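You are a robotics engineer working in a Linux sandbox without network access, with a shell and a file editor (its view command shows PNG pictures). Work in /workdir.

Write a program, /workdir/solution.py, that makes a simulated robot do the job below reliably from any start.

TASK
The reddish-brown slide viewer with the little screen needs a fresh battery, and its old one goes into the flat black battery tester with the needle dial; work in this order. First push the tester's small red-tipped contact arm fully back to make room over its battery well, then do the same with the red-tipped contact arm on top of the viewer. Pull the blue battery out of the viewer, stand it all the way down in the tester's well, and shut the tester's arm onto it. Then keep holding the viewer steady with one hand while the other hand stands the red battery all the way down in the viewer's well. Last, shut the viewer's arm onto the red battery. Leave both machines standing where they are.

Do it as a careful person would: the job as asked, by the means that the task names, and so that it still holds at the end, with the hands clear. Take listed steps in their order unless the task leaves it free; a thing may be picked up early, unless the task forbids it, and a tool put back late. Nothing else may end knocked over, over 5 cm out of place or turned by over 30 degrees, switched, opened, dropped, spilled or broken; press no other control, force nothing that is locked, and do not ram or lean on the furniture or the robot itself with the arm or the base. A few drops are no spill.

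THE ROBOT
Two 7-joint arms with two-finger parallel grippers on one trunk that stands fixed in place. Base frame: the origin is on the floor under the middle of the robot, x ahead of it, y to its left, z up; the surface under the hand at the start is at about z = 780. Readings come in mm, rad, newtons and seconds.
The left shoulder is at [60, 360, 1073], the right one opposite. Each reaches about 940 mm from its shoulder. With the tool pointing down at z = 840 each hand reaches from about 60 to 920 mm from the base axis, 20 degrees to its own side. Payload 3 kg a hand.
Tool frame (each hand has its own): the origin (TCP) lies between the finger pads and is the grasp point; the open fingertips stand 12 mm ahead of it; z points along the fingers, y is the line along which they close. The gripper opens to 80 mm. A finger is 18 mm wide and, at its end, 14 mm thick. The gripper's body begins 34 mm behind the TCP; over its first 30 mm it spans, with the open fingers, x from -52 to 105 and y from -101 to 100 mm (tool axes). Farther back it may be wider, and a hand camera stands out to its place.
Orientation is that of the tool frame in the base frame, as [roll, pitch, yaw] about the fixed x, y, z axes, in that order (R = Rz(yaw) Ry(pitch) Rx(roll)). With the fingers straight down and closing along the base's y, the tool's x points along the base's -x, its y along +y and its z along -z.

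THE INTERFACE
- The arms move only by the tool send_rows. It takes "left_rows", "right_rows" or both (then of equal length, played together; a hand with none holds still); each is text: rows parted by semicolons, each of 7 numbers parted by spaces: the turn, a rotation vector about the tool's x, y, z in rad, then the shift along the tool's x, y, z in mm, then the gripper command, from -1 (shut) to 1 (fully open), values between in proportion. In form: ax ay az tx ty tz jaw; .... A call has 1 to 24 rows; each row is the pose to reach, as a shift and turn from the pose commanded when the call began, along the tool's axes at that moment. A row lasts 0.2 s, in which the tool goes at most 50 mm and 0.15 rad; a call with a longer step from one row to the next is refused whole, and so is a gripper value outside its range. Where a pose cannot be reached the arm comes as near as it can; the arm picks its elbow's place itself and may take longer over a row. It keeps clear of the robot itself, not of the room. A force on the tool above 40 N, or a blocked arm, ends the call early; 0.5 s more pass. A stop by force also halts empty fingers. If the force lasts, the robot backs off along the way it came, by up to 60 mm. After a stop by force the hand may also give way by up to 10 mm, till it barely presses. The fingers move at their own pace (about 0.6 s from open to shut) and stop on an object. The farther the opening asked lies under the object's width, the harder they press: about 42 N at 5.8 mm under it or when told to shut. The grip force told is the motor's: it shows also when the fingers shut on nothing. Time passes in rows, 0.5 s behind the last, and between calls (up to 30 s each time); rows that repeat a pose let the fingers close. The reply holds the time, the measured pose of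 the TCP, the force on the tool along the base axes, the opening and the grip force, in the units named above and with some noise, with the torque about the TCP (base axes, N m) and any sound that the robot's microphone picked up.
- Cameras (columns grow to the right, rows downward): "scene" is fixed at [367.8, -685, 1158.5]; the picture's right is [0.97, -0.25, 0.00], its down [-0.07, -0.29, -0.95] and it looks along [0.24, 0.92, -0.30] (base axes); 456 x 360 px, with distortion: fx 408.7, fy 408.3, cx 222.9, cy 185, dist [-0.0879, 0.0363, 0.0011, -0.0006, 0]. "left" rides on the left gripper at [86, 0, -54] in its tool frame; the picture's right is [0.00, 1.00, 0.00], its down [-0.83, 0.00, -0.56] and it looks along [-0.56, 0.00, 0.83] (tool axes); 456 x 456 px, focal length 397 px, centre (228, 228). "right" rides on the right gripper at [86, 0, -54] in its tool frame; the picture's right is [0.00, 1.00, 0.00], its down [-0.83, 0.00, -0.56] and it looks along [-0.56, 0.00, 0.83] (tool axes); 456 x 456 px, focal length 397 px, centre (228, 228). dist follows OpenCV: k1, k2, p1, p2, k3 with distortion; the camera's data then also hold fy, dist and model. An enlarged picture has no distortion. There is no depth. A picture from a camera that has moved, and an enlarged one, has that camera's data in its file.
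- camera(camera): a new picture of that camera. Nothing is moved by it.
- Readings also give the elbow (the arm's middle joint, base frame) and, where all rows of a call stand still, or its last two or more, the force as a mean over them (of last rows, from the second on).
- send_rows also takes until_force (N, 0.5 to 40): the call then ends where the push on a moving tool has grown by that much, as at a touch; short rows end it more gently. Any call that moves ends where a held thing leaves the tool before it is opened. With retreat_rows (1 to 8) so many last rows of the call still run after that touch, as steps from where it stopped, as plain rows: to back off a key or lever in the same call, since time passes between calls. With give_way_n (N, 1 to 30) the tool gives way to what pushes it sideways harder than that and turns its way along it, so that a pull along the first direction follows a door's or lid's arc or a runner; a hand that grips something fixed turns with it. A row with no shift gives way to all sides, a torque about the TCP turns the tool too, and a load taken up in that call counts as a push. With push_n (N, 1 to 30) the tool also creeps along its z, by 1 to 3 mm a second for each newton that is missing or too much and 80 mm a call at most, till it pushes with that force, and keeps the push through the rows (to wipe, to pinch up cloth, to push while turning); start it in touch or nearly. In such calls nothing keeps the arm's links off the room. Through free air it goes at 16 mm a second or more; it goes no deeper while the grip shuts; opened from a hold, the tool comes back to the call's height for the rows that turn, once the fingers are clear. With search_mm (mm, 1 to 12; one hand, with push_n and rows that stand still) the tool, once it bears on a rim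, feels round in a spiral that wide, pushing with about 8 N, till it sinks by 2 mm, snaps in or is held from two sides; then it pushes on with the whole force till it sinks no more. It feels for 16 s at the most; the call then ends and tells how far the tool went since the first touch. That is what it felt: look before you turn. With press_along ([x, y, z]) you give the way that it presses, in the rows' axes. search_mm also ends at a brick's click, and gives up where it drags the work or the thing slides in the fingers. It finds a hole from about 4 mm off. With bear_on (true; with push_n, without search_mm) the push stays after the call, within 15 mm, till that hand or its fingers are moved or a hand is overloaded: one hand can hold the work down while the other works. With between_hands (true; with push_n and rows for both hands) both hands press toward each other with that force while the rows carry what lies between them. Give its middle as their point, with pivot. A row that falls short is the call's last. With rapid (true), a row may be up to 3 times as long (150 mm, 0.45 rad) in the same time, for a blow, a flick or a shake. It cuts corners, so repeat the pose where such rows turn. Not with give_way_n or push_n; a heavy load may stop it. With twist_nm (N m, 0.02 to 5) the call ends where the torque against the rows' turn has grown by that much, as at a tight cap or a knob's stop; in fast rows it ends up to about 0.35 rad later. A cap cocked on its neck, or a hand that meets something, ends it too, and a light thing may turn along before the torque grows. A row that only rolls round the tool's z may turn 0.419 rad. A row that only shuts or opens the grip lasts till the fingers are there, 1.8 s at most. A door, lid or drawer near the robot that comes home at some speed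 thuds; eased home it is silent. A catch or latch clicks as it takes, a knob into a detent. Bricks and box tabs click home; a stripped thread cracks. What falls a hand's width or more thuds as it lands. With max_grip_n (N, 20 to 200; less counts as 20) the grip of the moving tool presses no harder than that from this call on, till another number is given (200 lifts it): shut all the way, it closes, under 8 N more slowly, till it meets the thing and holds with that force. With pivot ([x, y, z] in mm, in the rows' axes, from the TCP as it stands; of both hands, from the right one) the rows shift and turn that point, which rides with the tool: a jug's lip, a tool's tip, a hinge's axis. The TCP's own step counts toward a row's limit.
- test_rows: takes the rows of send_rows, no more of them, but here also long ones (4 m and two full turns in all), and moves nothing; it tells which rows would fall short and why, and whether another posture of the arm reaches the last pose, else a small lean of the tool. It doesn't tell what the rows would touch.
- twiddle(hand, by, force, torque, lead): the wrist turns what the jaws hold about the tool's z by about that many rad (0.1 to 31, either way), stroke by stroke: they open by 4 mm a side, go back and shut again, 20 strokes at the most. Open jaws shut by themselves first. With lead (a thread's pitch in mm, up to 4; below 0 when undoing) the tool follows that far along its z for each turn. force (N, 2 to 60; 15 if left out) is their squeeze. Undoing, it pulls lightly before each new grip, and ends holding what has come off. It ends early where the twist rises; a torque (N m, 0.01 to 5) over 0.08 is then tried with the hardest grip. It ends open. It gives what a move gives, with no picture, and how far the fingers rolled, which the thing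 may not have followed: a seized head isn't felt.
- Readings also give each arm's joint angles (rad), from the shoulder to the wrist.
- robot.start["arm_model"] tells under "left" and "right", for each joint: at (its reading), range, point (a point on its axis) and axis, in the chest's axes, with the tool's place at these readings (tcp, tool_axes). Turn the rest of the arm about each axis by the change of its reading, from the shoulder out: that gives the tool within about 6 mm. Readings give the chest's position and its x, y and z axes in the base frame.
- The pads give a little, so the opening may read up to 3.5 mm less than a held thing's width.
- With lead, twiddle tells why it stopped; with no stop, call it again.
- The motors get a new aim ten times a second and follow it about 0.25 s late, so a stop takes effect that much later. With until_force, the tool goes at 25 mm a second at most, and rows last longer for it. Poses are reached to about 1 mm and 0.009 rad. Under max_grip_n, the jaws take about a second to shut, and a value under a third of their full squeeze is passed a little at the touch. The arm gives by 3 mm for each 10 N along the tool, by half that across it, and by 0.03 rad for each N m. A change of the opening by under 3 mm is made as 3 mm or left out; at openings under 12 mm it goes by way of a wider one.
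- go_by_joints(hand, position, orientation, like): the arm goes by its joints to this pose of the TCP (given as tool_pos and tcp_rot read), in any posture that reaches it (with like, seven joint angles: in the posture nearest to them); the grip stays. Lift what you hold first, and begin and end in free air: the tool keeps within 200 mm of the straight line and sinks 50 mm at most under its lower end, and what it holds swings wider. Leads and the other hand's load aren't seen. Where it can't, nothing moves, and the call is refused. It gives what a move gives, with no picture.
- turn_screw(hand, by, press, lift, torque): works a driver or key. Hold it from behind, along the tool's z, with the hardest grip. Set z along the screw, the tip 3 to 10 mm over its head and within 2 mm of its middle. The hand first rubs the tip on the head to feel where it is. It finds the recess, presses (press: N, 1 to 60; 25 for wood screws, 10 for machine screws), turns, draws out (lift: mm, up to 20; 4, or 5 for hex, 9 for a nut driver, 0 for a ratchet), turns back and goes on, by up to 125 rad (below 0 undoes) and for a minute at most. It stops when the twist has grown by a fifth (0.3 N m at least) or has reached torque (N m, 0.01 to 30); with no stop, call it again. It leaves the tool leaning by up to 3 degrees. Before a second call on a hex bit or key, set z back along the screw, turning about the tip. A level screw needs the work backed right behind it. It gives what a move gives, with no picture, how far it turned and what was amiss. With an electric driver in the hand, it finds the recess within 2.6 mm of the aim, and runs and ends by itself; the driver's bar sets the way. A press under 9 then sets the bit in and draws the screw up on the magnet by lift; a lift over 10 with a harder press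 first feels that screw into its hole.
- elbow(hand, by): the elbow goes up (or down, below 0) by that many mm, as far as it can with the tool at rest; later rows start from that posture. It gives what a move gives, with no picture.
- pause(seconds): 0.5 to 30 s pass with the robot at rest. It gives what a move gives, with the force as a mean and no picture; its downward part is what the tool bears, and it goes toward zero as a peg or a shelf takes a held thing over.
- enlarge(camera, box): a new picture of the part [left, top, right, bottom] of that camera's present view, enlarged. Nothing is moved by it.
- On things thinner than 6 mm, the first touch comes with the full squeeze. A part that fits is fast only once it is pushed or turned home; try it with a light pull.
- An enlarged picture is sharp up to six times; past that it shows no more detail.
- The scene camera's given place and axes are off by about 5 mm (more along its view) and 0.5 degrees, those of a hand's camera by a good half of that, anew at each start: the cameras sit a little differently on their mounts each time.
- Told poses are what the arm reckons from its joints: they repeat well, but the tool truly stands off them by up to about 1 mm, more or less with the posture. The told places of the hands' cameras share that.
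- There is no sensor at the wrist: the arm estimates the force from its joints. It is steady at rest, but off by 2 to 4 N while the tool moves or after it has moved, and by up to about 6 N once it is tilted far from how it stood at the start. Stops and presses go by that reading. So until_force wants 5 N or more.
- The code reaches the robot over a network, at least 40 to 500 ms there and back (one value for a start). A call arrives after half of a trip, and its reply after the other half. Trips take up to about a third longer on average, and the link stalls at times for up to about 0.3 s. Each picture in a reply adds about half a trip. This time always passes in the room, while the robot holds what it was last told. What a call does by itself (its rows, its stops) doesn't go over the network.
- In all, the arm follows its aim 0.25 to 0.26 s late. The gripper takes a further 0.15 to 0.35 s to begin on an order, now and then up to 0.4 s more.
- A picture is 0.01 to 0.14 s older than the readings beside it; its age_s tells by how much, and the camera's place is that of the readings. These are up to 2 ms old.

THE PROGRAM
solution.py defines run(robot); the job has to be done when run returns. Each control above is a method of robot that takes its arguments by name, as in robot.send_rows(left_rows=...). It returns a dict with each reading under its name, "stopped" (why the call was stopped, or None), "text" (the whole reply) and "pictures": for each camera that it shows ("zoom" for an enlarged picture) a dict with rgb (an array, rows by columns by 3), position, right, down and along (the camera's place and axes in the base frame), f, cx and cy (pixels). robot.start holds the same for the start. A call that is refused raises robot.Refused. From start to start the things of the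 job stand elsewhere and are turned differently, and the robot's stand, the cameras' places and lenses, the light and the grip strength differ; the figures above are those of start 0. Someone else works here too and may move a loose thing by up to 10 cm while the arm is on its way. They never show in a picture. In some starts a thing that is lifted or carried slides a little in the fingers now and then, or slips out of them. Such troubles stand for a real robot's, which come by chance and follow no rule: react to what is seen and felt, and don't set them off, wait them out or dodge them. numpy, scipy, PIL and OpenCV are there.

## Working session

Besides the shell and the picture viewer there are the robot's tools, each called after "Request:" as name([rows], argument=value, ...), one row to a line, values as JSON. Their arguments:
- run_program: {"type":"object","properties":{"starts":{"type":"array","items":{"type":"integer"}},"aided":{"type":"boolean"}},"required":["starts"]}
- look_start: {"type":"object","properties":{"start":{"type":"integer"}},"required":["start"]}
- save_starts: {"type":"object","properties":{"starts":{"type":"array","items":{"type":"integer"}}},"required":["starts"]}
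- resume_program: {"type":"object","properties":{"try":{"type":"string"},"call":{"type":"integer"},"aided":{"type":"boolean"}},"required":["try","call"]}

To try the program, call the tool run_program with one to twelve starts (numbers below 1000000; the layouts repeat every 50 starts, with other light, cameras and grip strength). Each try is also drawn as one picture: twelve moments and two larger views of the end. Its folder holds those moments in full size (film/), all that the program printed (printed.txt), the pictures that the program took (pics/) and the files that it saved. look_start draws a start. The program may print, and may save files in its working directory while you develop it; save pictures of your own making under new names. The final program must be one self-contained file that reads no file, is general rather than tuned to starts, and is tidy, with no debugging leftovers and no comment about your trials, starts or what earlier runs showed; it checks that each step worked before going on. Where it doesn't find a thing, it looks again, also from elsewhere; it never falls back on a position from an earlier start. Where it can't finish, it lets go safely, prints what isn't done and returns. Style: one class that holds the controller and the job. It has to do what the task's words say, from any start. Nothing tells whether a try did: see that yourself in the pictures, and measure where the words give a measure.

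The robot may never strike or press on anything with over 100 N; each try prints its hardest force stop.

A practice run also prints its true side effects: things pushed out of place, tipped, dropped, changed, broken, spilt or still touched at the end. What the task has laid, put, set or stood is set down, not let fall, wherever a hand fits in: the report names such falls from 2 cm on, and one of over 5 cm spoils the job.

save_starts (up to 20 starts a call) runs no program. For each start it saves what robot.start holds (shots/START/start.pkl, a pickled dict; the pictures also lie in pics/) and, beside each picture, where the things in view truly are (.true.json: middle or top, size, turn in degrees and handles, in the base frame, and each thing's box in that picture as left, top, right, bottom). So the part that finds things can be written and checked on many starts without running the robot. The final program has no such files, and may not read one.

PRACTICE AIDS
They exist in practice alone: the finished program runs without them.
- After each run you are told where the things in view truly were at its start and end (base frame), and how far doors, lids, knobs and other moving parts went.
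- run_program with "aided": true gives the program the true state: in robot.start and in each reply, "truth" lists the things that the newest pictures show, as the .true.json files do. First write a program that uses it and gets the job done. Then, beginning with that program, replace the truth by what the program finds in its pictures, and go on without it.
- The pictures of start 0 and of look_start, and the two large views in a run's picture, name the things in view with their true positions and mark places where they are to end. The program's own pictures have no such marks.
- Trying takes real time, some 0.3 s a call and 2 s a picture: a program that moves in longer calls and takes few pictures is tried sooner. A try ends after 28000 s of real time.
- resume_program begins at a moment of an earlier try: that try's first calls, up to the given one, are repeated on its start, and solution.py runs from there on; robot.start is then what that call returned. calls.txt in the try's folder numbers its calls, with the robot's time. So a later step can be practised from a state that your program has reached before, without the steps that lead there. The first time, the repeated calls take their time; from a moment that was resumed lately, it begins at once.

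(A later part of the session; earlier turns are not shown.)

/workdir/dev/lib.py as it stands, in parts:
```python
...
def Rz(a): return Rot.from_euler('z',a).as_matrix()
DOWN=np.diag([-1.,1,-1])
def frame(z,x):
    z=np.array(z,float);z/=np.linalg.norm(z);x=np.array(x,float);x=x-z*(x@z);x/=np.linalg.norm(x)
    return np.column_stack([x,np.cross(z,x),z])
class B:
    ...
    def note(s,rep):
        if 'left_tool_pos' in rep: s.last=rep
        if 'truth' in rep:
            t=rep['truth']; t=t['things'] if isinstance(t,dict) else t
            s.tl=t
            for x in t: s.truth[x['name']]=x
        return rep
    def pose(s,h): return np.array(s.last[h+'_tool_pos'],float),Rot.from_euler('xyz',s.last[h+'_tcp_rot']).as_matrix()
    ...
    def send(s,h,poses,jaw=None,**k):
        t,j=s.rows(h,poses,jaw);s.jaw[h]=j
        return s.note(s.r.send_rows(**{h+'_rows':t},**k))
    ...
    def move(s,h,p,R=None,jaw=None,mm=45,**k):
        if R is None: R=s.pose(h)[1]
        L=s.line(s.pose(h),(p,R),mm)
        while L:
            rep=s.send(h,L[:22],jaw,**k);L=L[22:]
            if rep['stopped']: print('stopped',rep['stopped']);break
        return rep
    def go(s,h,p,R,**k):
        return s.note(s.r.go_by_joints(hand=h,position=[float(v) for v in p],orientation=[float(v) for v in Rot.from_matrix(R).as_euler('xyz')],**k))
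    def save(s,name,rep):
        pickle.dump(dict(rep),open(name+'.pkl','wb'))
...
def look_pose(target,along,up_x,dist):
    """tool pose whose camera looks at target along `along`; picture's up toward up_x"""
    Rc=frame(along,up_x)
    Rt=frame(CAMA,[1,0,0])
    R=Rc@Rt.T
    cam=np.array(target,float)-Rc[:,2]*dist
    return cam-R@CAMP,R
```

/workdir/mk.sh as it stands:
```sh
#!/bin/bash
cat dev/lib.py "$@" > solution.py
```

View /workdir/runs/003_start0/film.png

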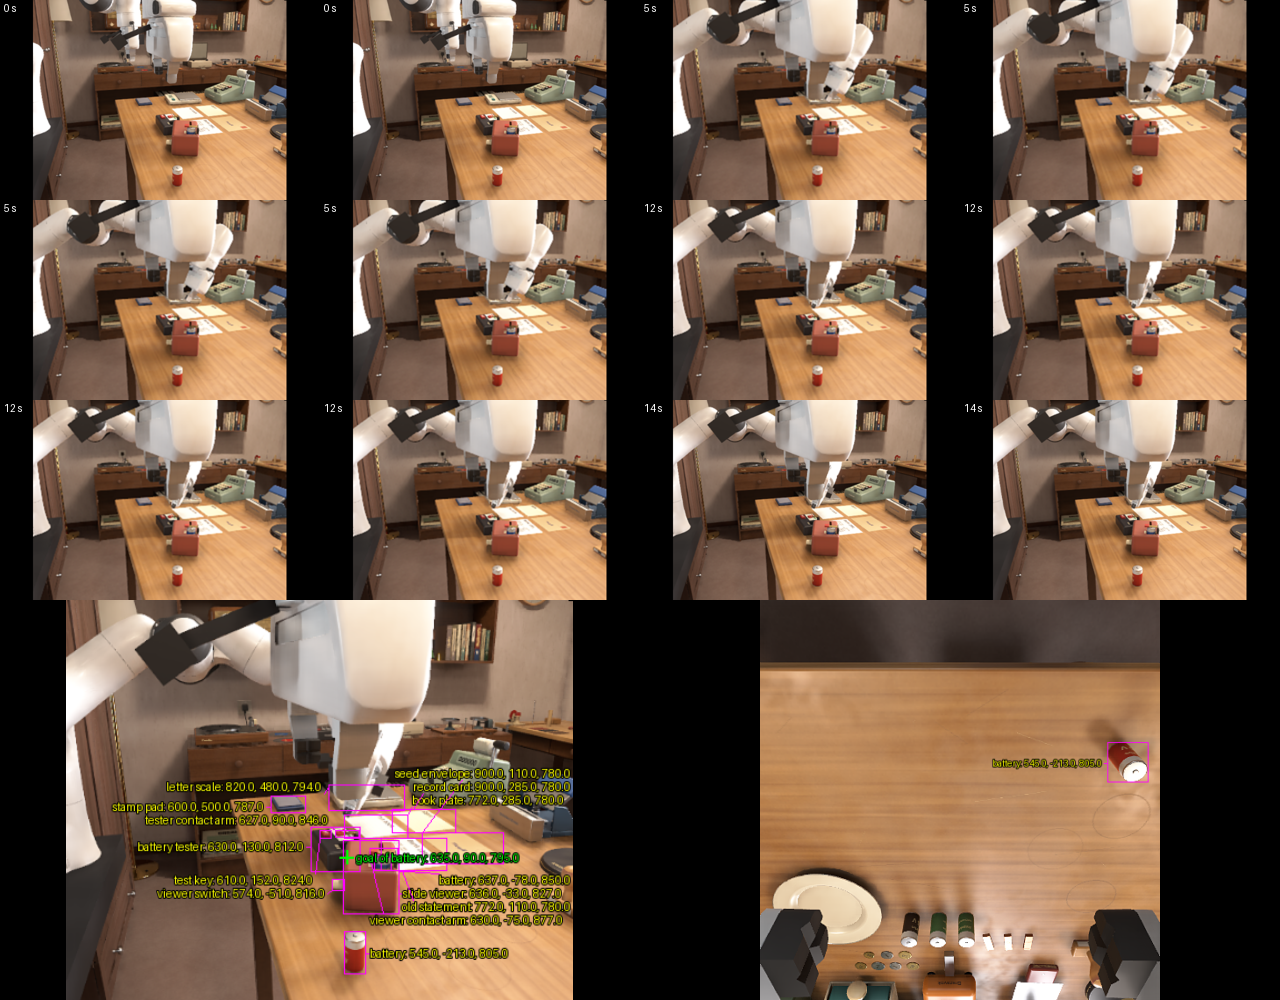

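```bash
cd /workdir; cat > mont.py <<'E'
import sys
from PIL import Image, ImageDraw
out,cols,*fs=sys.argv[1:];cols=int(cols)
ims=[Image.open(f).convert('RGB') for f in fs]
w=max(i.width for i in ims);h=max(i.height for i in ims)
W=Image.new('RGB',(w*cols,h*((len(ims)+cols-1)//cols)))
for k,(i,f) in enumerate(zip(ims,fs)):
    ImageDraw.Draw(i).text((2,2),'/'.join(f.split('/')[-3:]).replace('/pics','').replace('/film',''),fill=(255,255,0))
    W.paste(i,(w*(k%cols),h*(k//cols)))
W.save(out)
E
cd runs/003_start0/pics; python3 /workdir/mont.py /workdir/pics/a.png 3 003_left.png 007_left.png 011_left.png 005_zoom.png 008_zoom.png 012_zoom.png
```

```text
(no output)
```

View /workdir/pics/a.png

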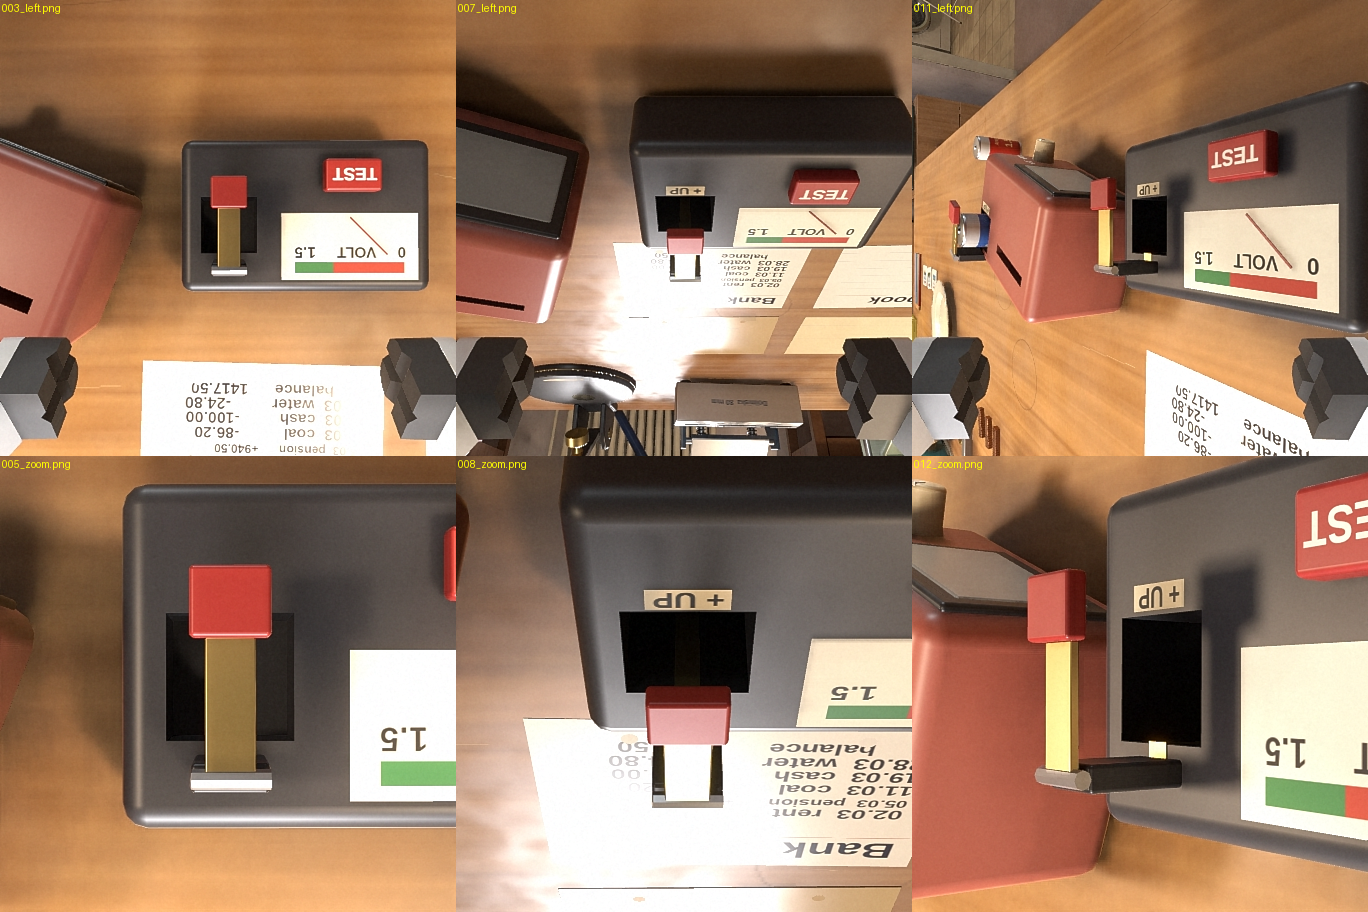

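```bash
cd /workdir; cat > dev/ex2.py <<'E'
def run(robot):
    b=B(robot)
    v=b.truth['slide viewer'];yaw=np.radians(v['yaw'])
    vw=np.array(b.truth['viewer battery well']['top'])+[0,0,35];vc=np.array(v['centre'])
    k=0
    def shot(h,name,box=(128,128,328,328)):
        rep=robot.camera(camera=h);b.save(name,rep)
        if box: rep=robot.enlarge(camera=h,box=list(box));b.save(name+'z',rep)
    def view(h,t,along,up,d,name,box=(128,128,328,328)):
        p,R=look_pose(t,along,up,d)
        p0,R0=b.pose(h)
        b.move(h,[p0[0],p0[1],max(p0[2],1000)])
        try:
            b.go(h,[p[0],p[1],max(p[2],1000)],R)
            b.move(h,p,R);print(name,b.pose(h)[0],p)
            shot(h,name,box)
        except robot.Refused as e: print(name,e)
    b.move('left',[450,450,1100],DOWN)
    view('right',vc+[0,0,30],[0,0,-1],[-1,0,0],220,'top')
    view('right',vw,[0,0,-1],[-1,0,0],200,'topw')
    view('right',vw,[.9,0,-.35],[0,0,-1],220,'f')
    view('right',vw,[0,.9,-.35],[0,0,-1],220,'r')
    view('right',vw,[0,-.9,-.35],[0,0,-1],220,'l')
    # the left hand, seen by the right camera
    b.move('right',b.pose('right')[0]+[0,0,100])
    b.go('right',[500,-350,1100],DOWN)
    b.move('left',[550,100,1050],DOWN,jaw=-.3)
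    t=np.array([550,100,1080.])
    view('right',t,[0,1,0],[0,0,-1],330,'h0',(108,108,348,348))
    b.move('left',[550,100,1050],Rz(np.pi/2)@DOWN);shot('right','h1',(108,108,348,348))
    b.move('left',[550,100,1050],DOWN);b.move('left',[550,100,1050],Rz(-np.pi/2)@DOWN);shot('right','h2',(108,108,348,348))
    b.save('last',b.last)
E
./mk.sh dev/ex2.py
```

```text
(no output)
```

Request:
run_program(starts=[16], aided=true)

```text
start 16: the program ran to its end; ended at 65 s after 41 calls; force stops 0; side effects: none; picture: runs/004_start16/film.png
truly, at the start (base frame, mm): tester contact arm middle [577.0, 140.0, 846.0], turned to -0.0 degrees (shut 0.0, open 100.0); viewer contact arm middle [508.0, -172.0, 877.0], turned to 1.8 degrees (shut 0.0, open 100.0); battery middle [501.0, -173.0, 850.0], turned -84.0 degrees; tester well top [585.0, 140.0, 795.0], turned -90.0 degrees; slide viewer middle [522.0, -212.0, 827.0], turned 96.0 degrees; battery middle [709.0, -54.0, 805.0], turned -65.0 degrees; viewer battery well top [501.0, -173.0, 825.0], turned 96.0 degrees; test key middle [560.0, 202.0, 824.0], slid to -0.0 (shut 0.0, open 4.0); battery tester middle [580.0, 180.0, 812.0], turned -90.0 degrees; viewer switch middle [569.0, -168.0, 816.0], turned to 0.0 degrees (shut 0.0, open 60.0); old statement middle [722.0, 160.0, 780.0], turned -92.0 degrees; book plate middle [722.0, 335.0, 780.0], turned -88.0 degrees; sorting table left drawer middle [611.0, 307.0, 683.0], slid to 0.0 (shut 0.0, open 288.0); rechargeable battery middle [800.0, -340.0, 805.0], turned -71.0 degrees; rechargeable battery middle [800.0, -385.0, 805.0], turned -180.0 degrees; tare key middle [702.0, 486.0, 805.0], slid to -0.0 (shut 0.0, open 4.0)
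truly, at the end (base frame, mm): tester contact arm middle [577.0, 140.0, 846.0], turned to -0.0 degrees (shut 0.0, open 100.0); viewer contact arm middle [508.0, -172.0, 877.0], turned to 1.8 degrees (shut 0.0, open 100.0); battery middle [501.0, -173.0, 850.0], turned -84.0 degrees; tester well top [585.0, 140.0, 795.0], turned -90.0 degrees; slide viewer middle [522.0, -212.0, 827.0], turned 96.0 degrees; battery middle [709.0, -54.0, 805.0], turned -65.0 degrees; viewer battery well top [501.0, -173.0, 825.0], turned 96.0 degrees; test key middle [560.0, 202.0, 824.0], slid to -0.0 (shut 0.0, open 4.0); battery tester middle [580.0, 180.0, 812.0], turned -90.0 degrees; old statement middle [722.0, 160.0, 780.0], turned -92.0 degrees; book plate middle [722.0, 335.0, 780.0], turned -88.0 degrees; seed envelope middle [850.0, 160.0, 780.0], turned -89.0 degrees; sorting table left drawer middle [611.0, 307.0, 683.0], slid to 0.0 (shut 0.0, open 288.0); sorting table middle drawer middle [611.0, -200.0, 683.0], slid to 0.0 (shut 0.0, open 288.0)
truly, parts that move: tester contact arm turns from 0 (shut) to 100 (open) degrees: -0 at the start, -0 to -0 on the way, -0 at the end; viewer contact arm turns from 0 (shut) to 100 (open) degrees: 1.8 at the start, 1.8 to 1.8 on the way, 1.8 at the end; test key slides from 0 (shut) to 4 (open) mm: -0 at the start, -0 to -0 on the way, -0 at the end; viewer switch turns from 0 (shut) to 60 (open) degrees: 0 at the start, 0 to 0 on the way, 0 at the end; sorting table left drawer slides from 0 (shut) to 288 (open) mm: 0 at the start, 0 to 0 on the way, 0 at the end; tare key slides from 0 (shut) to 4 (open) mm: -0 at the start, -0 to -0 on the way, -0 at the end; sorting table middle drawer slides from 0 (shut) to 288 (open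) mm: 0 at the start, 0 to 0 on the way, 0 at the end
top [ 562.2 -212.9  983.6] [ 562.70385865 -212.          983.96669472]
topw [ 541.2 -172.   967.5] [ 541.70385865 -173.          966.96669472]
f [ 397.1 -172.9  943.8] [ 397.41940877 -173.          943.9547902 ]
r [ 501.1 -277.3  944.2] [ 501.         -276.58059123  943.9547902 ]
l [500.6 -68.2 943.5] [501.         -69.41940877 943.9547902 ]
h0 [ 550.2 -136.8 1120.8] [ 550.         -136.96669472 1120.70385865]
```

```bash
cd /workdir/runs/004_start16/pics; ls *.png; python3 /workdir/mont.py /workdir/pics/a.png 4 $(ls *.png | grep -v ^000)
```

```text
000_left.png
000_right.png
000_scene.png
006_right.png
007_zoom.png
012_right.png
013_zoom.png
018_right.png
019_zoom.png
024_right.png
025_zoom.png
030_right.png
031_zoom.png
040_right.png
041_zoom.png
044_right.png
045_zoom.png
050_right.png
051_zoom.png
```

View /workdir/pics/a.png

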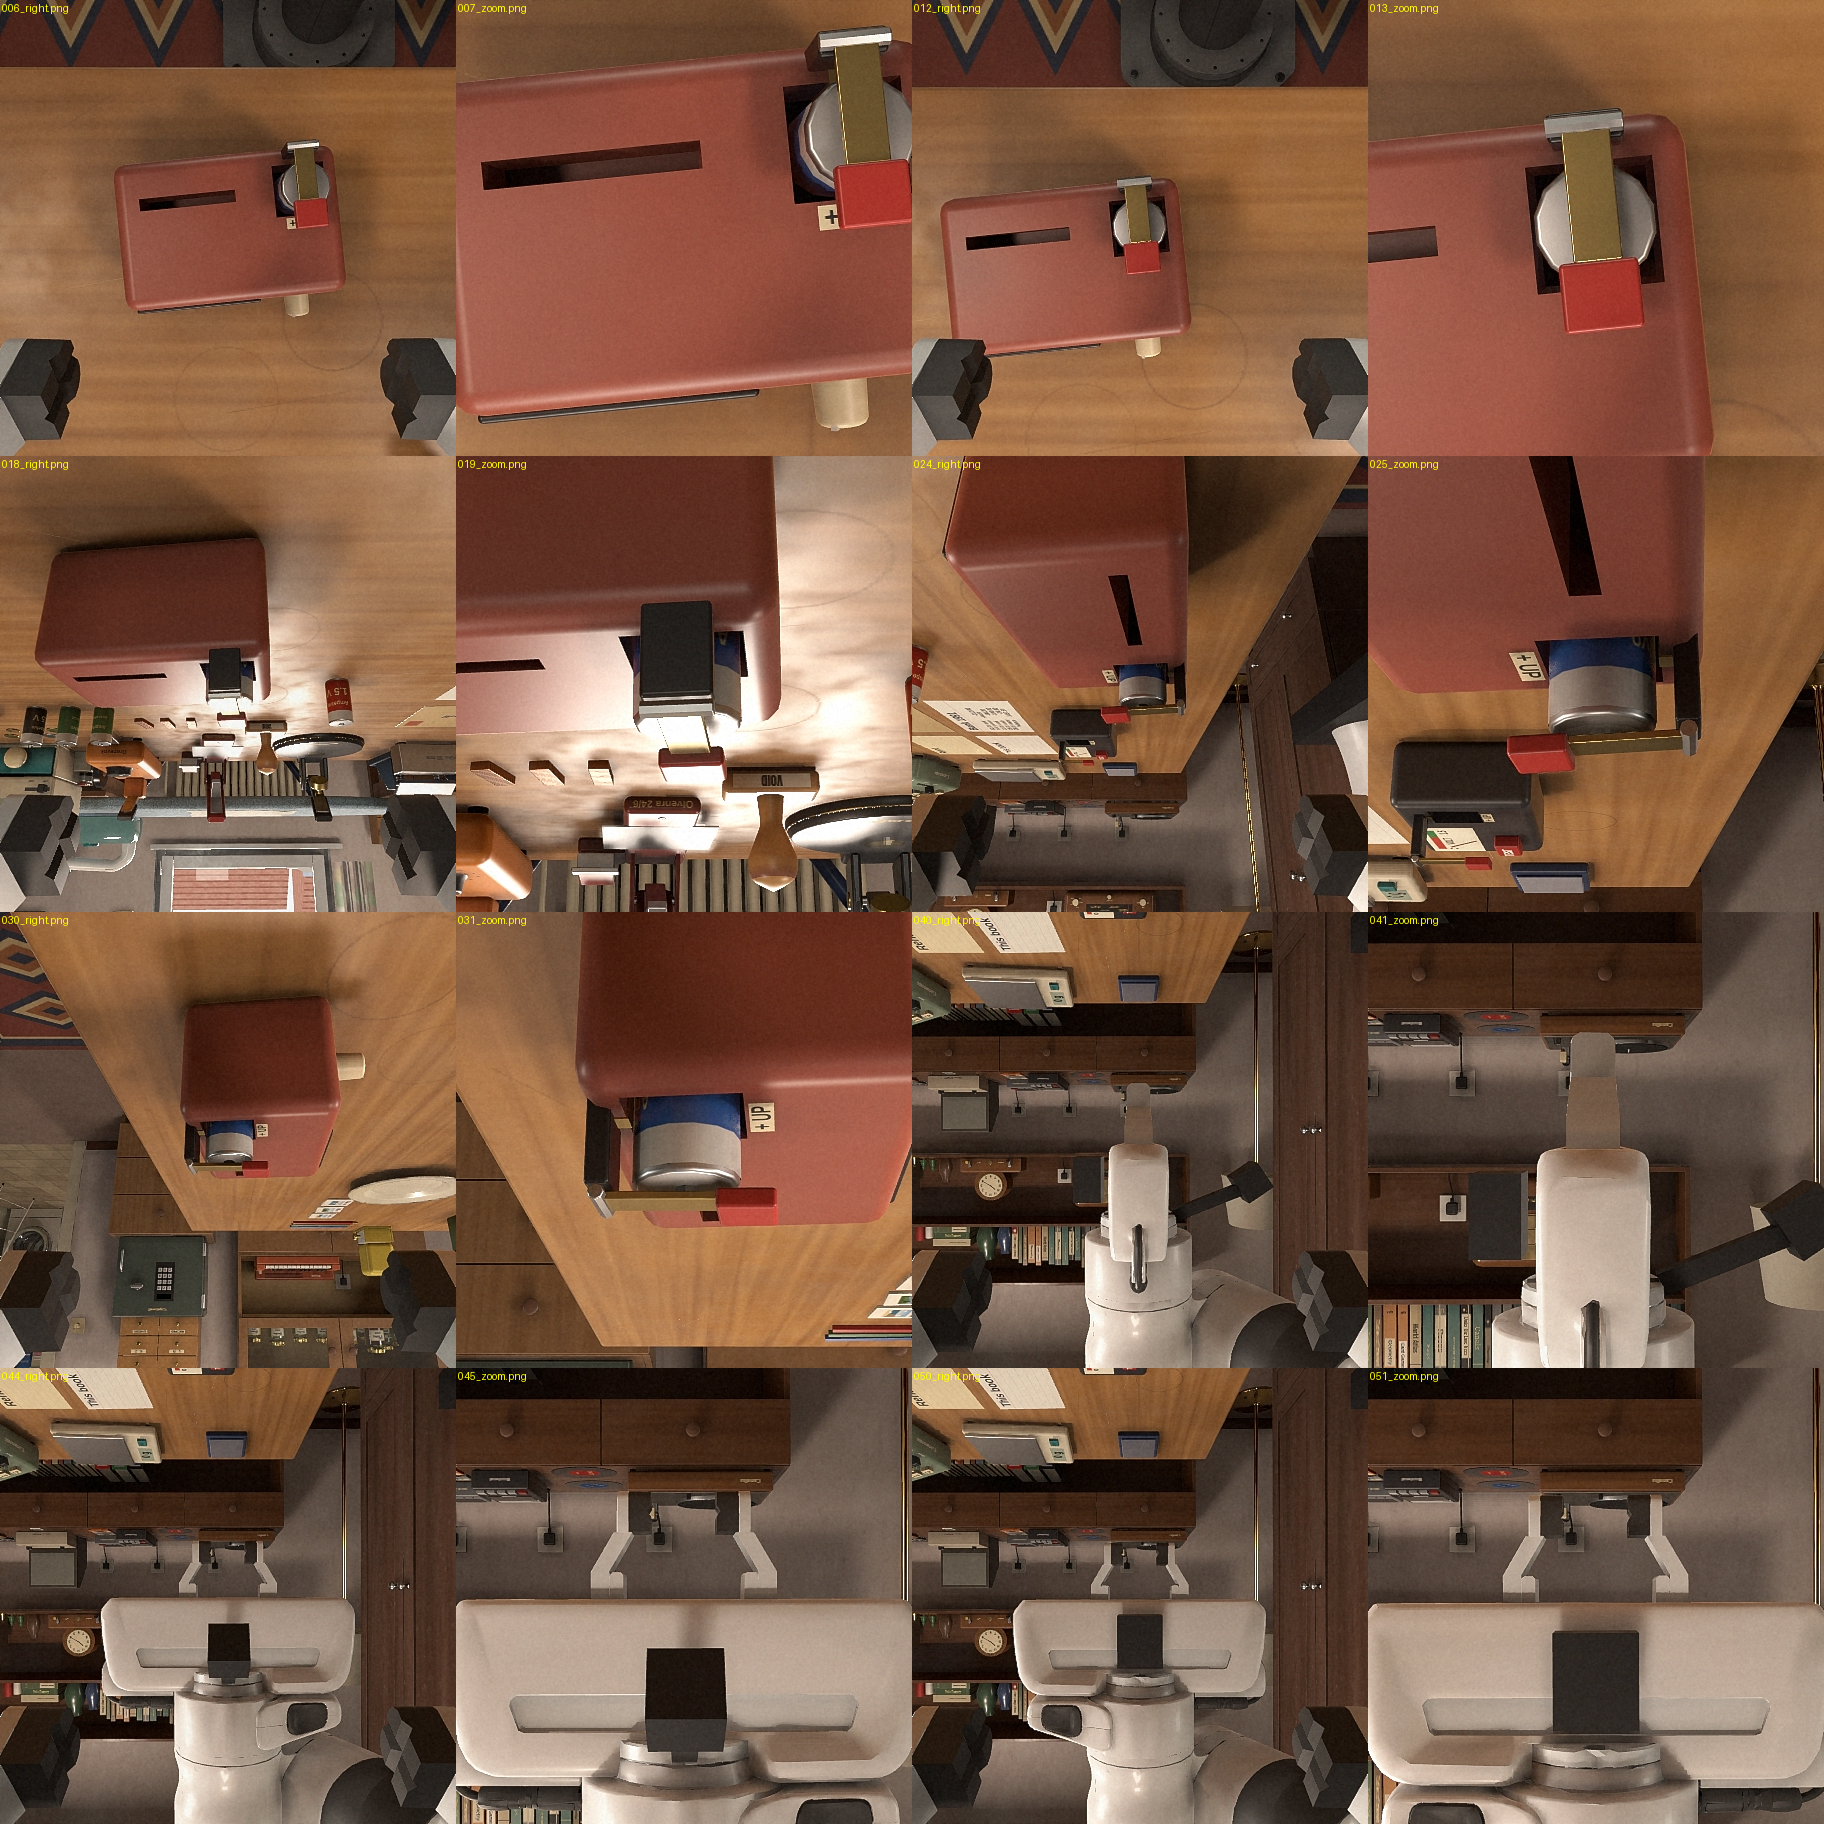

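```bash
cd /workdir; cat > dev/meas.py <<'E'
import pickle,numpy as np,cv2,sys
def load(f):
    r=pickle.load(open(f,'rb'));return list(r['pictures'].values())[0]
def ray(p,u,v):
    d=p['along']+p['right']*(u-p['cx'])/p['f']+p['down']*(v-p['cy'])/p['f'];return np.array(p['position']),d/np.linalg.norm(d)
def proj(p,X):
    d=np.asarray(X,float)-p['position'];z=d@p['along'];return np.stack([p['cx']+p['f']*(d@p['right'])/z,p['cy']+p['f']*(d@p['down'])/z],-1)
def ortho(p,o,ax,ay,xr,yr,s=8):
    xs=np.arange(xr[0]*s,xr[1]*s)/s;ys=np.arange(yr[0]*s,yr[1]*s)/s
    X=np.array(o)+xs[None,:,None]*np.array(ax)+ys[:,None,None]*np.array(ay)
    uv=proj(p,X).astype('f4')-.5
    im=cv2.remap(p['rgb'],uv[...,0],uv[...,1],cv2.INTER_CUBIC)
    for x in range(int(np.ceil(xr[0]/10))*10,xr[1],10):
        c=int((x-xr[0])*s);im[::4,c]=(0,255,0);cv2.putText(im,str(x),(c+2,10),0,.35,(255,255,0))
    for y in range(int(np.ceil(yr[0]/10))*10,yr[1],10):
        c=int((y-yr[0])*s);im[c,::4]=(0,255,0);cv2.putText(im,str(y),(2,c-2),0,.35,(255,255,0))
    return im
def wr(f,im): cv2.imwrite(f,im[...,::-1])
E
cat > /tmp/m.py <<'E'
import sys;sys.path.insert(0,'dev')
from meas import *
d='runs/004_start16/'
a=np.radians(96);X=np.array([np.cos(a),np.sin(a),0]);Y=np.array([-np.sin(a),np.cos(a),0]);Z=np.array([0,0,1.])
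w=np.array([501,-173,0.])
A=ortho(load(d+'top.pkl'),w+Z*850,X,Y,(-120,30),(-90,40),5)
Bm=ortho(load(d+'topw.pkl'),w+Z*850,X,Y,(-120,30),(-90,40),5)
C=ortho(load(d+'lz.pkl'),w+Z*850,Y,-Z,(-45,30),(-45,20),10)
D=ortho(load(d+'topwz.pkl'),w+Z*878,X,Y,(-40,35),(-35,30),10)
wr('pics/a.png',np.vstack([np.hstack([A,Bm]),np.hstack([C,D])]))
r=pickle.load(open(d+'last.pkl','rb'))
P=np.array([550,100,1050.])
A=ortho(load(d+'h0z.pkl'),P,[-1,0,0],-Z,(-70,110),(-130,30),4)
Bm=ortho(load(d+'h0z.pkl'),P+[0,-100,0],[-1,0,0],-Z,(-70,110),(-130,30),4)
C=ortho(load(d+'h2z.pkl'),P+[0,-9,0],[-1,0,0],-Z,(-45,45),(-60,20),8)
D=ortho(load(d+'h2z.pkl'),P+[0,-52,0],[-1,0,0],-Z,(-90,90),(-130,30),4)
wr('pics/b.png',np.vstack([np.hstack([A,Bm]),np.hstack([C,D])]))
E
python3 /tmp/m.py
```

```text
(no output)
```

View /workdir/pics/a.png

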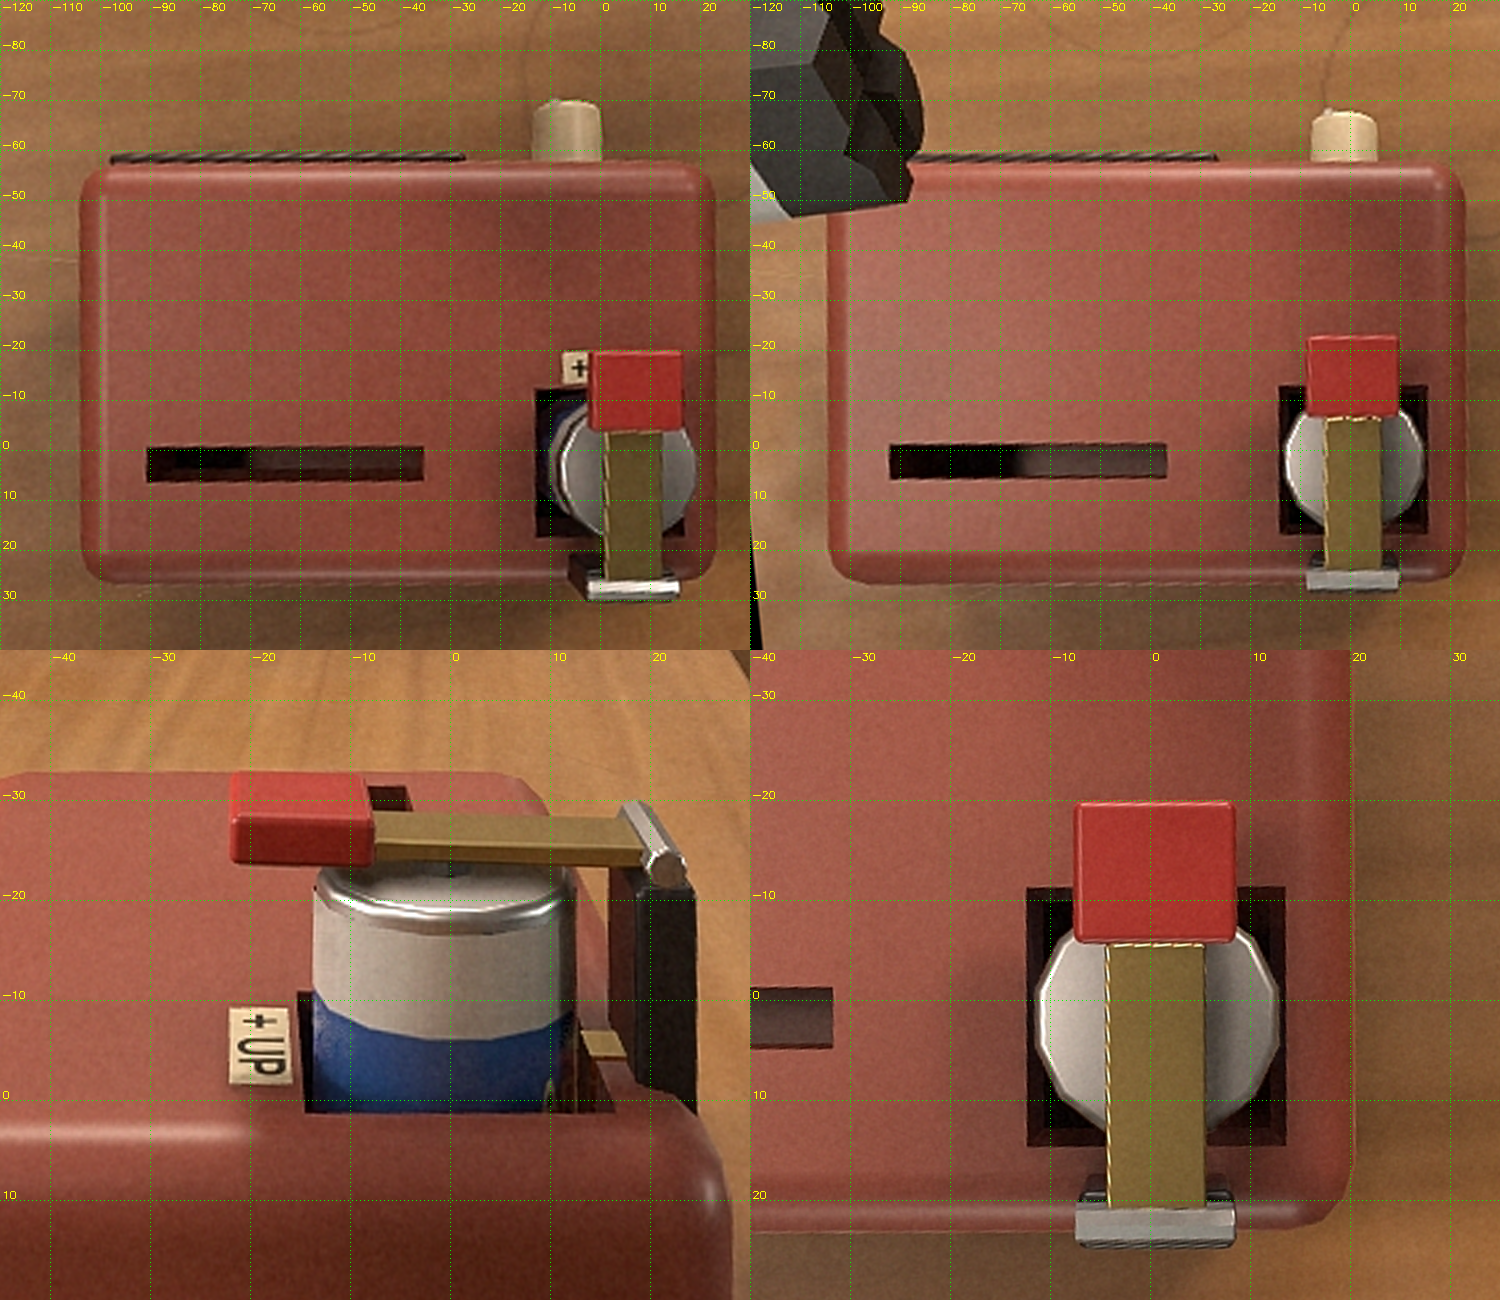

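View /workdir/pics/b.png

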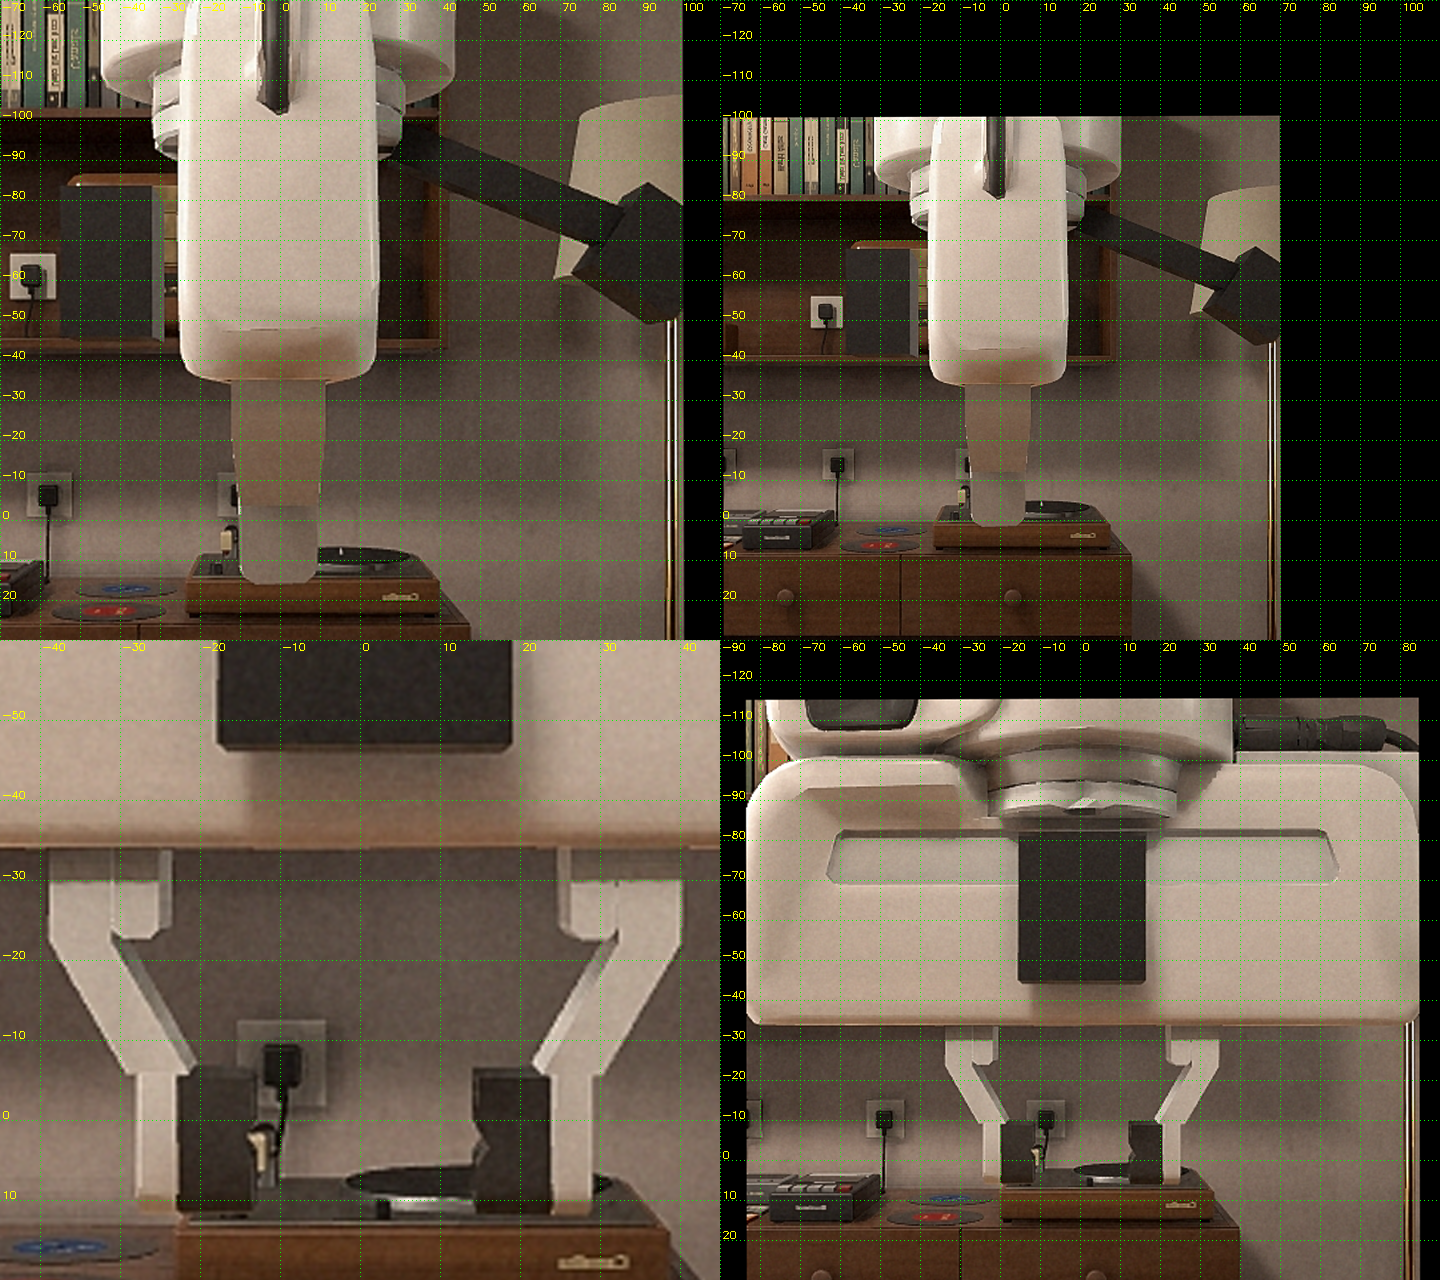

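```bash
cd /workdir; cat > dev/ex3.py <<'E'
def run(robot):
    b=B(robot)
    def st(h,tag,names):
        r=b.note(robot.pause(seconds=.6))
        b.note(robot.camera(camera=h))
        print(tag,r[h+'_tool_pos'],'F',r[h+'_wrist_force'],'T',r[h+'_torque'],'w',r[h+'_gripper_width'],[(b.truth[n].get('now'),b.truth[n]['centre'],b.truth[n].get('yaw'),b.truth[n].get('tilt')) for n in names],[l for l in r['text'].split('\n') if 'sound' in l.lower()])
    for h,arm,body in (('left','tester contact arm','battery tester'),('right','viewer contact arm','slide viewer')):
        a=b.truth[arm];piv=np.array(a['pivot']);ax=np.array(a['axis']);ax/=np.linalg.norm(ax)
        Y=np.cross(ax,[0,0,1.]);Z=np.array([0,0,1.])
        rot=lambda d:Rot.from_rotvec(ax*np.radians(d)).as_matrix()
        R0=frame(-Z,-Y if Y[0]>0 else Y)
        R0=rot(-25)@R0
        c=-Y*41+Z*2
        tcp=c-R0[:,2]*5
        b.move(h,piv+tcp+Z*100,R0,jaw=-.2);b.move(h,piv+tcp,mm=20)
        st(h,'open',[arm,body])
        b.send(h,[b.pose(h)]*4,jaw=-1,max_grip_n=20)
        st(h,'pinch',[arm,body])
        for d in (3,6,10,20,30,40,50):
            r=b.move(h,piv+rot(d)@tcp,rot(d)@R0)
            print([l for l in r['text'].split('\n') if 'sound' in l.lower()])
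            st(h,d,[arm,body])
        b.send(h,[b.pose(h)]*4,jaw=-.2)
        st(h,'rel',[arm,body])
        b.move(h,b.pose(h)[0]+[0,0,100])
        st(h,'up',[arm,body])
        b.move(h,[450,350 if h=='left' else -350,1100],DOWN)
E
./mk.sh dev/ex3.py
```

```text
(no output)
```

Request:
run_program(starts=[6], aided=true)

```text
start 6: the program ran to its end; ended at 61 s after 70 calls; force stops 0; side effects: none; picture: runs/005_start6/film.png
truly, at the start (base frame, mm): tester contact arm middle [577.0, 140.0, 846.0], turned to -0.0 degrees (shut 0.0, open 100.0); viewer contact arm middle [528.0, -333.0, 877.0], turned to 1.8 degrees (shut 0.0, open 100.0); battery middle [534.0, -337.0, 850.0], turned 56.0 degrees; tester well top [585.0, 140.0, 795.0], turned -90.0 degrees; slide viewer middle [542.0, -293.0, 827.0], turned -124.0 degrees; battery middle [462.0, 219.0, 805.0], turned -92.0 degrees; viewer battery well top [534.0, -337.0, 825.0], turned -124.0 degrees; test key middle [560.0, 202.0, 824.0], slid to -0.0 (shut 0.0, open 4.0); battery tester middle [580.0, 180.0, 812.0], turned -90.0 degrees; old statement middle [722.0, 160.0, 780.0], turned -92.0 degrees; viewer switch middle [478.0, -297.0, 816.0], turned to 0.0 degrees (shut 0.0, open 60.0); book plate middle [722.0, 335.0, 780.0], turned -88.0 degrees; seed envelope middle [850.0, 160.0, 780.0], turned -89.0 degrees; record card middle [850.0, 335.0, 780.0], turned -90.0 degrees
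truly, at the end (base frame, mm): tester contact arm middle [553.0, 133.0, 846.0], turned to -0.0 degrees (shut 0.0, open 100.0); viewer contact arm middle [538.0, -339.0, 898.0], turned to 53.3 degrees (shut 0.0, open 100.0); battery middle [535.0, -336.0, 850.0], turned 56.0 degrees; tester well top [561.0, 133.0, 795.0], turned -89.0 degrees; slide viewer middle [543.0, -292.0, 827.0], turned -124.0 degrees; battery middle [462.0, 219.0, 805.0], turned -92.0 degrees; viewer battery well top [535.0, -336.0, 825.0], turned -124.0 degrees; viewer switch middle [478.0, -297.0, 816.0], turned to 0.0 degrees (shut 0.0, open 60.0); test key middle [535.0, 195.0, 824.0], slid to -0.0 (shut 0.0, open 4.0); battery tester middle [555.0, 173.0, 812.0], turned -89.0 degrees; stamp pad middle [550.0, 550.0, 787.0], turned 90.0 degrees; book plate middle [722.0, 335.0, 780.0], turned -88.0 degrees
truly, parts that move: tester contact arm turns from 0 (shut) to 100 (open) degrees: -0 at the start, -0 to 0.3 on the way, -0 at the end; viewer contact arm turns from 0 (shut) to 100 (open) degrees: 1.8 at the start, 1.7 to 53.4 on the way, 53.3 at the end; test key slides from 0 (shut) to 4 (open) mm: -0 at the start, -0 to -0 on the way, -0 at the end; viewer switch turns from 0 (shut) to 60 (open) degrees: 0 at the start, 0 to 0 on the way, 0 at the end
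28.0], -90.0, 23)] []
[]
40 [576.3, 139.2, 876.9] F [1.2, 1.7, -2.9] T [-0.48, 0.08, -0.04] w 15.6 [(0.3, [586.0, 139.0, 863.0], None, None), (None, [570.0, 178.0, 831.0], -90.0, 32)] []
[]
50 [582.4, 140.0, 882.6] F [0.5, 2.6, -0.7] T [-0.46, -0.01, 0.09] w 15.6 [(0.3, [591.0, 139.0, 868.0], None, None), (None, [574.0, 177.0, 834.0], -88.0, 31)] []
rel [582.4, 140.0, 882.6] F [0.0, 2.7, 2.4] T [-0.26, 0.04, 0.12] w 31.6 [(-0.0, [553.0, 133.0, 846.0], None, None), (None, [555.0, 173.0, 812.0], -89.0, 0)] []
up [582.3, 140.2, 982.3] F [0.8, 1.2, 1.3] T [-0.1, 0.04, 0.03] w 31.6 [(-0.0, [553.0, 133.0, 846.0], None, None), (None, [555.0, 173.0, 812.0], -89.0, 0)] []
open [515.6, -323.7, 880.6] F [1.6, 1.3, 0.5] T [0.1, 0.23, -0.06] w 32.5 [(1.8, [528.0, -333.0, 877.0], None, None), (None, [542.0, -293.0, 827.0], -124.0, 0)] []
pinch [515.6, -323.8, 880.6] F [1.5, 1.6, 0.5] T [0.15, 0.14, -0.06] w 15.6 [(1.7, [528.0, -332.0, 877.0], None, None), (None, [542.0, -292.0, 827.0], -124.0, 0)] []
[]
3 [515.1, -324.9, 883.7] F [0.7, 0.9, -0.8] T [0.04, 0.33, 0.0] w 15.6 [(5.7, [527.0, -332.0, 879.0], None, None), (None, [542.0, -293.0, 827.0], -124.0, 0)] []
[]
6 [515.8, -324.2, 885.7] F [1.3, 1.0, -2.1] T [-0.14, 0.15, -0.02] w 15.6 [(8.8, [528.0, -332.0, 881.0], None, None), (None, [542.0, -292.0, 827.0], -123.0, 0)] []
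[]
10 [516.6, -324.9, 888.9] F [1.1, 0.9, -1.6] T [0.08, 0.24, -0.02] w 15.6 [(12.9, [529.0, -332.0, 883.0], None, None), (None, [542.0, -292.0, 827.0], -123.0, 0)] []
[]
20 [519.2, -327.1, 896.4] F [1.5, 0.9, -2.8] T [0.2, 0.1, -0.1] w 15.6 [(23.8, [530.0, -334.0, 888.0], None, None), (None, [542.0, -293.0, 827.0], -124.0, 0)] []
[]
30 [521.7, -329.3, 902.3] F [1.0, 0.5, -1.2] T [0.03, 0.12, 0.01] w 15.6 [(33.5, [532.0, -335.0, 892.0], None, None), (None, [542.0, -293.0, 827.0], -124.0, 0)] []
[]
40 [527.7, -332.3, 907.9] F [0.2, 0.4, 0.3] T [-0.21, 0.1, 0.02] w 15.6 [(43.1, [536.0, -337.0, 895.0], None, None), (None, [543.0, -293.0, 827.0], -124.0, 0)] []
[]
50 [532.4, -335.1, 912.5] F [-0.1, 0.0, -0.8] T [0.09, -0.05, 0.12] w 15.6 [(53.3, [538.0, -339.0, 898.0], None, None), (None, [543.0, -292.0, 827.0], -124.0, 0)] []
rel [532.4, -335.1, 912.5] F [-0.2, 1.0, -0.1] T [0.19, -0.09, 0.13] w 31.6 [(53.3, [538.0, -339.0, 898.0], None, None), (None, [543.0, -292.0, 827.0], -124.0, 0)] []
up [532.0, -335.1, 1012.5] F [0.3, 0.4, -0.1] T [0.11, 0.1, -0.07] w 31.6 [(53.3, [538.0, -339.0, 898.0], None, None), (None, [543.0, -292.0, 827.0], -124.0, 0)] []
```

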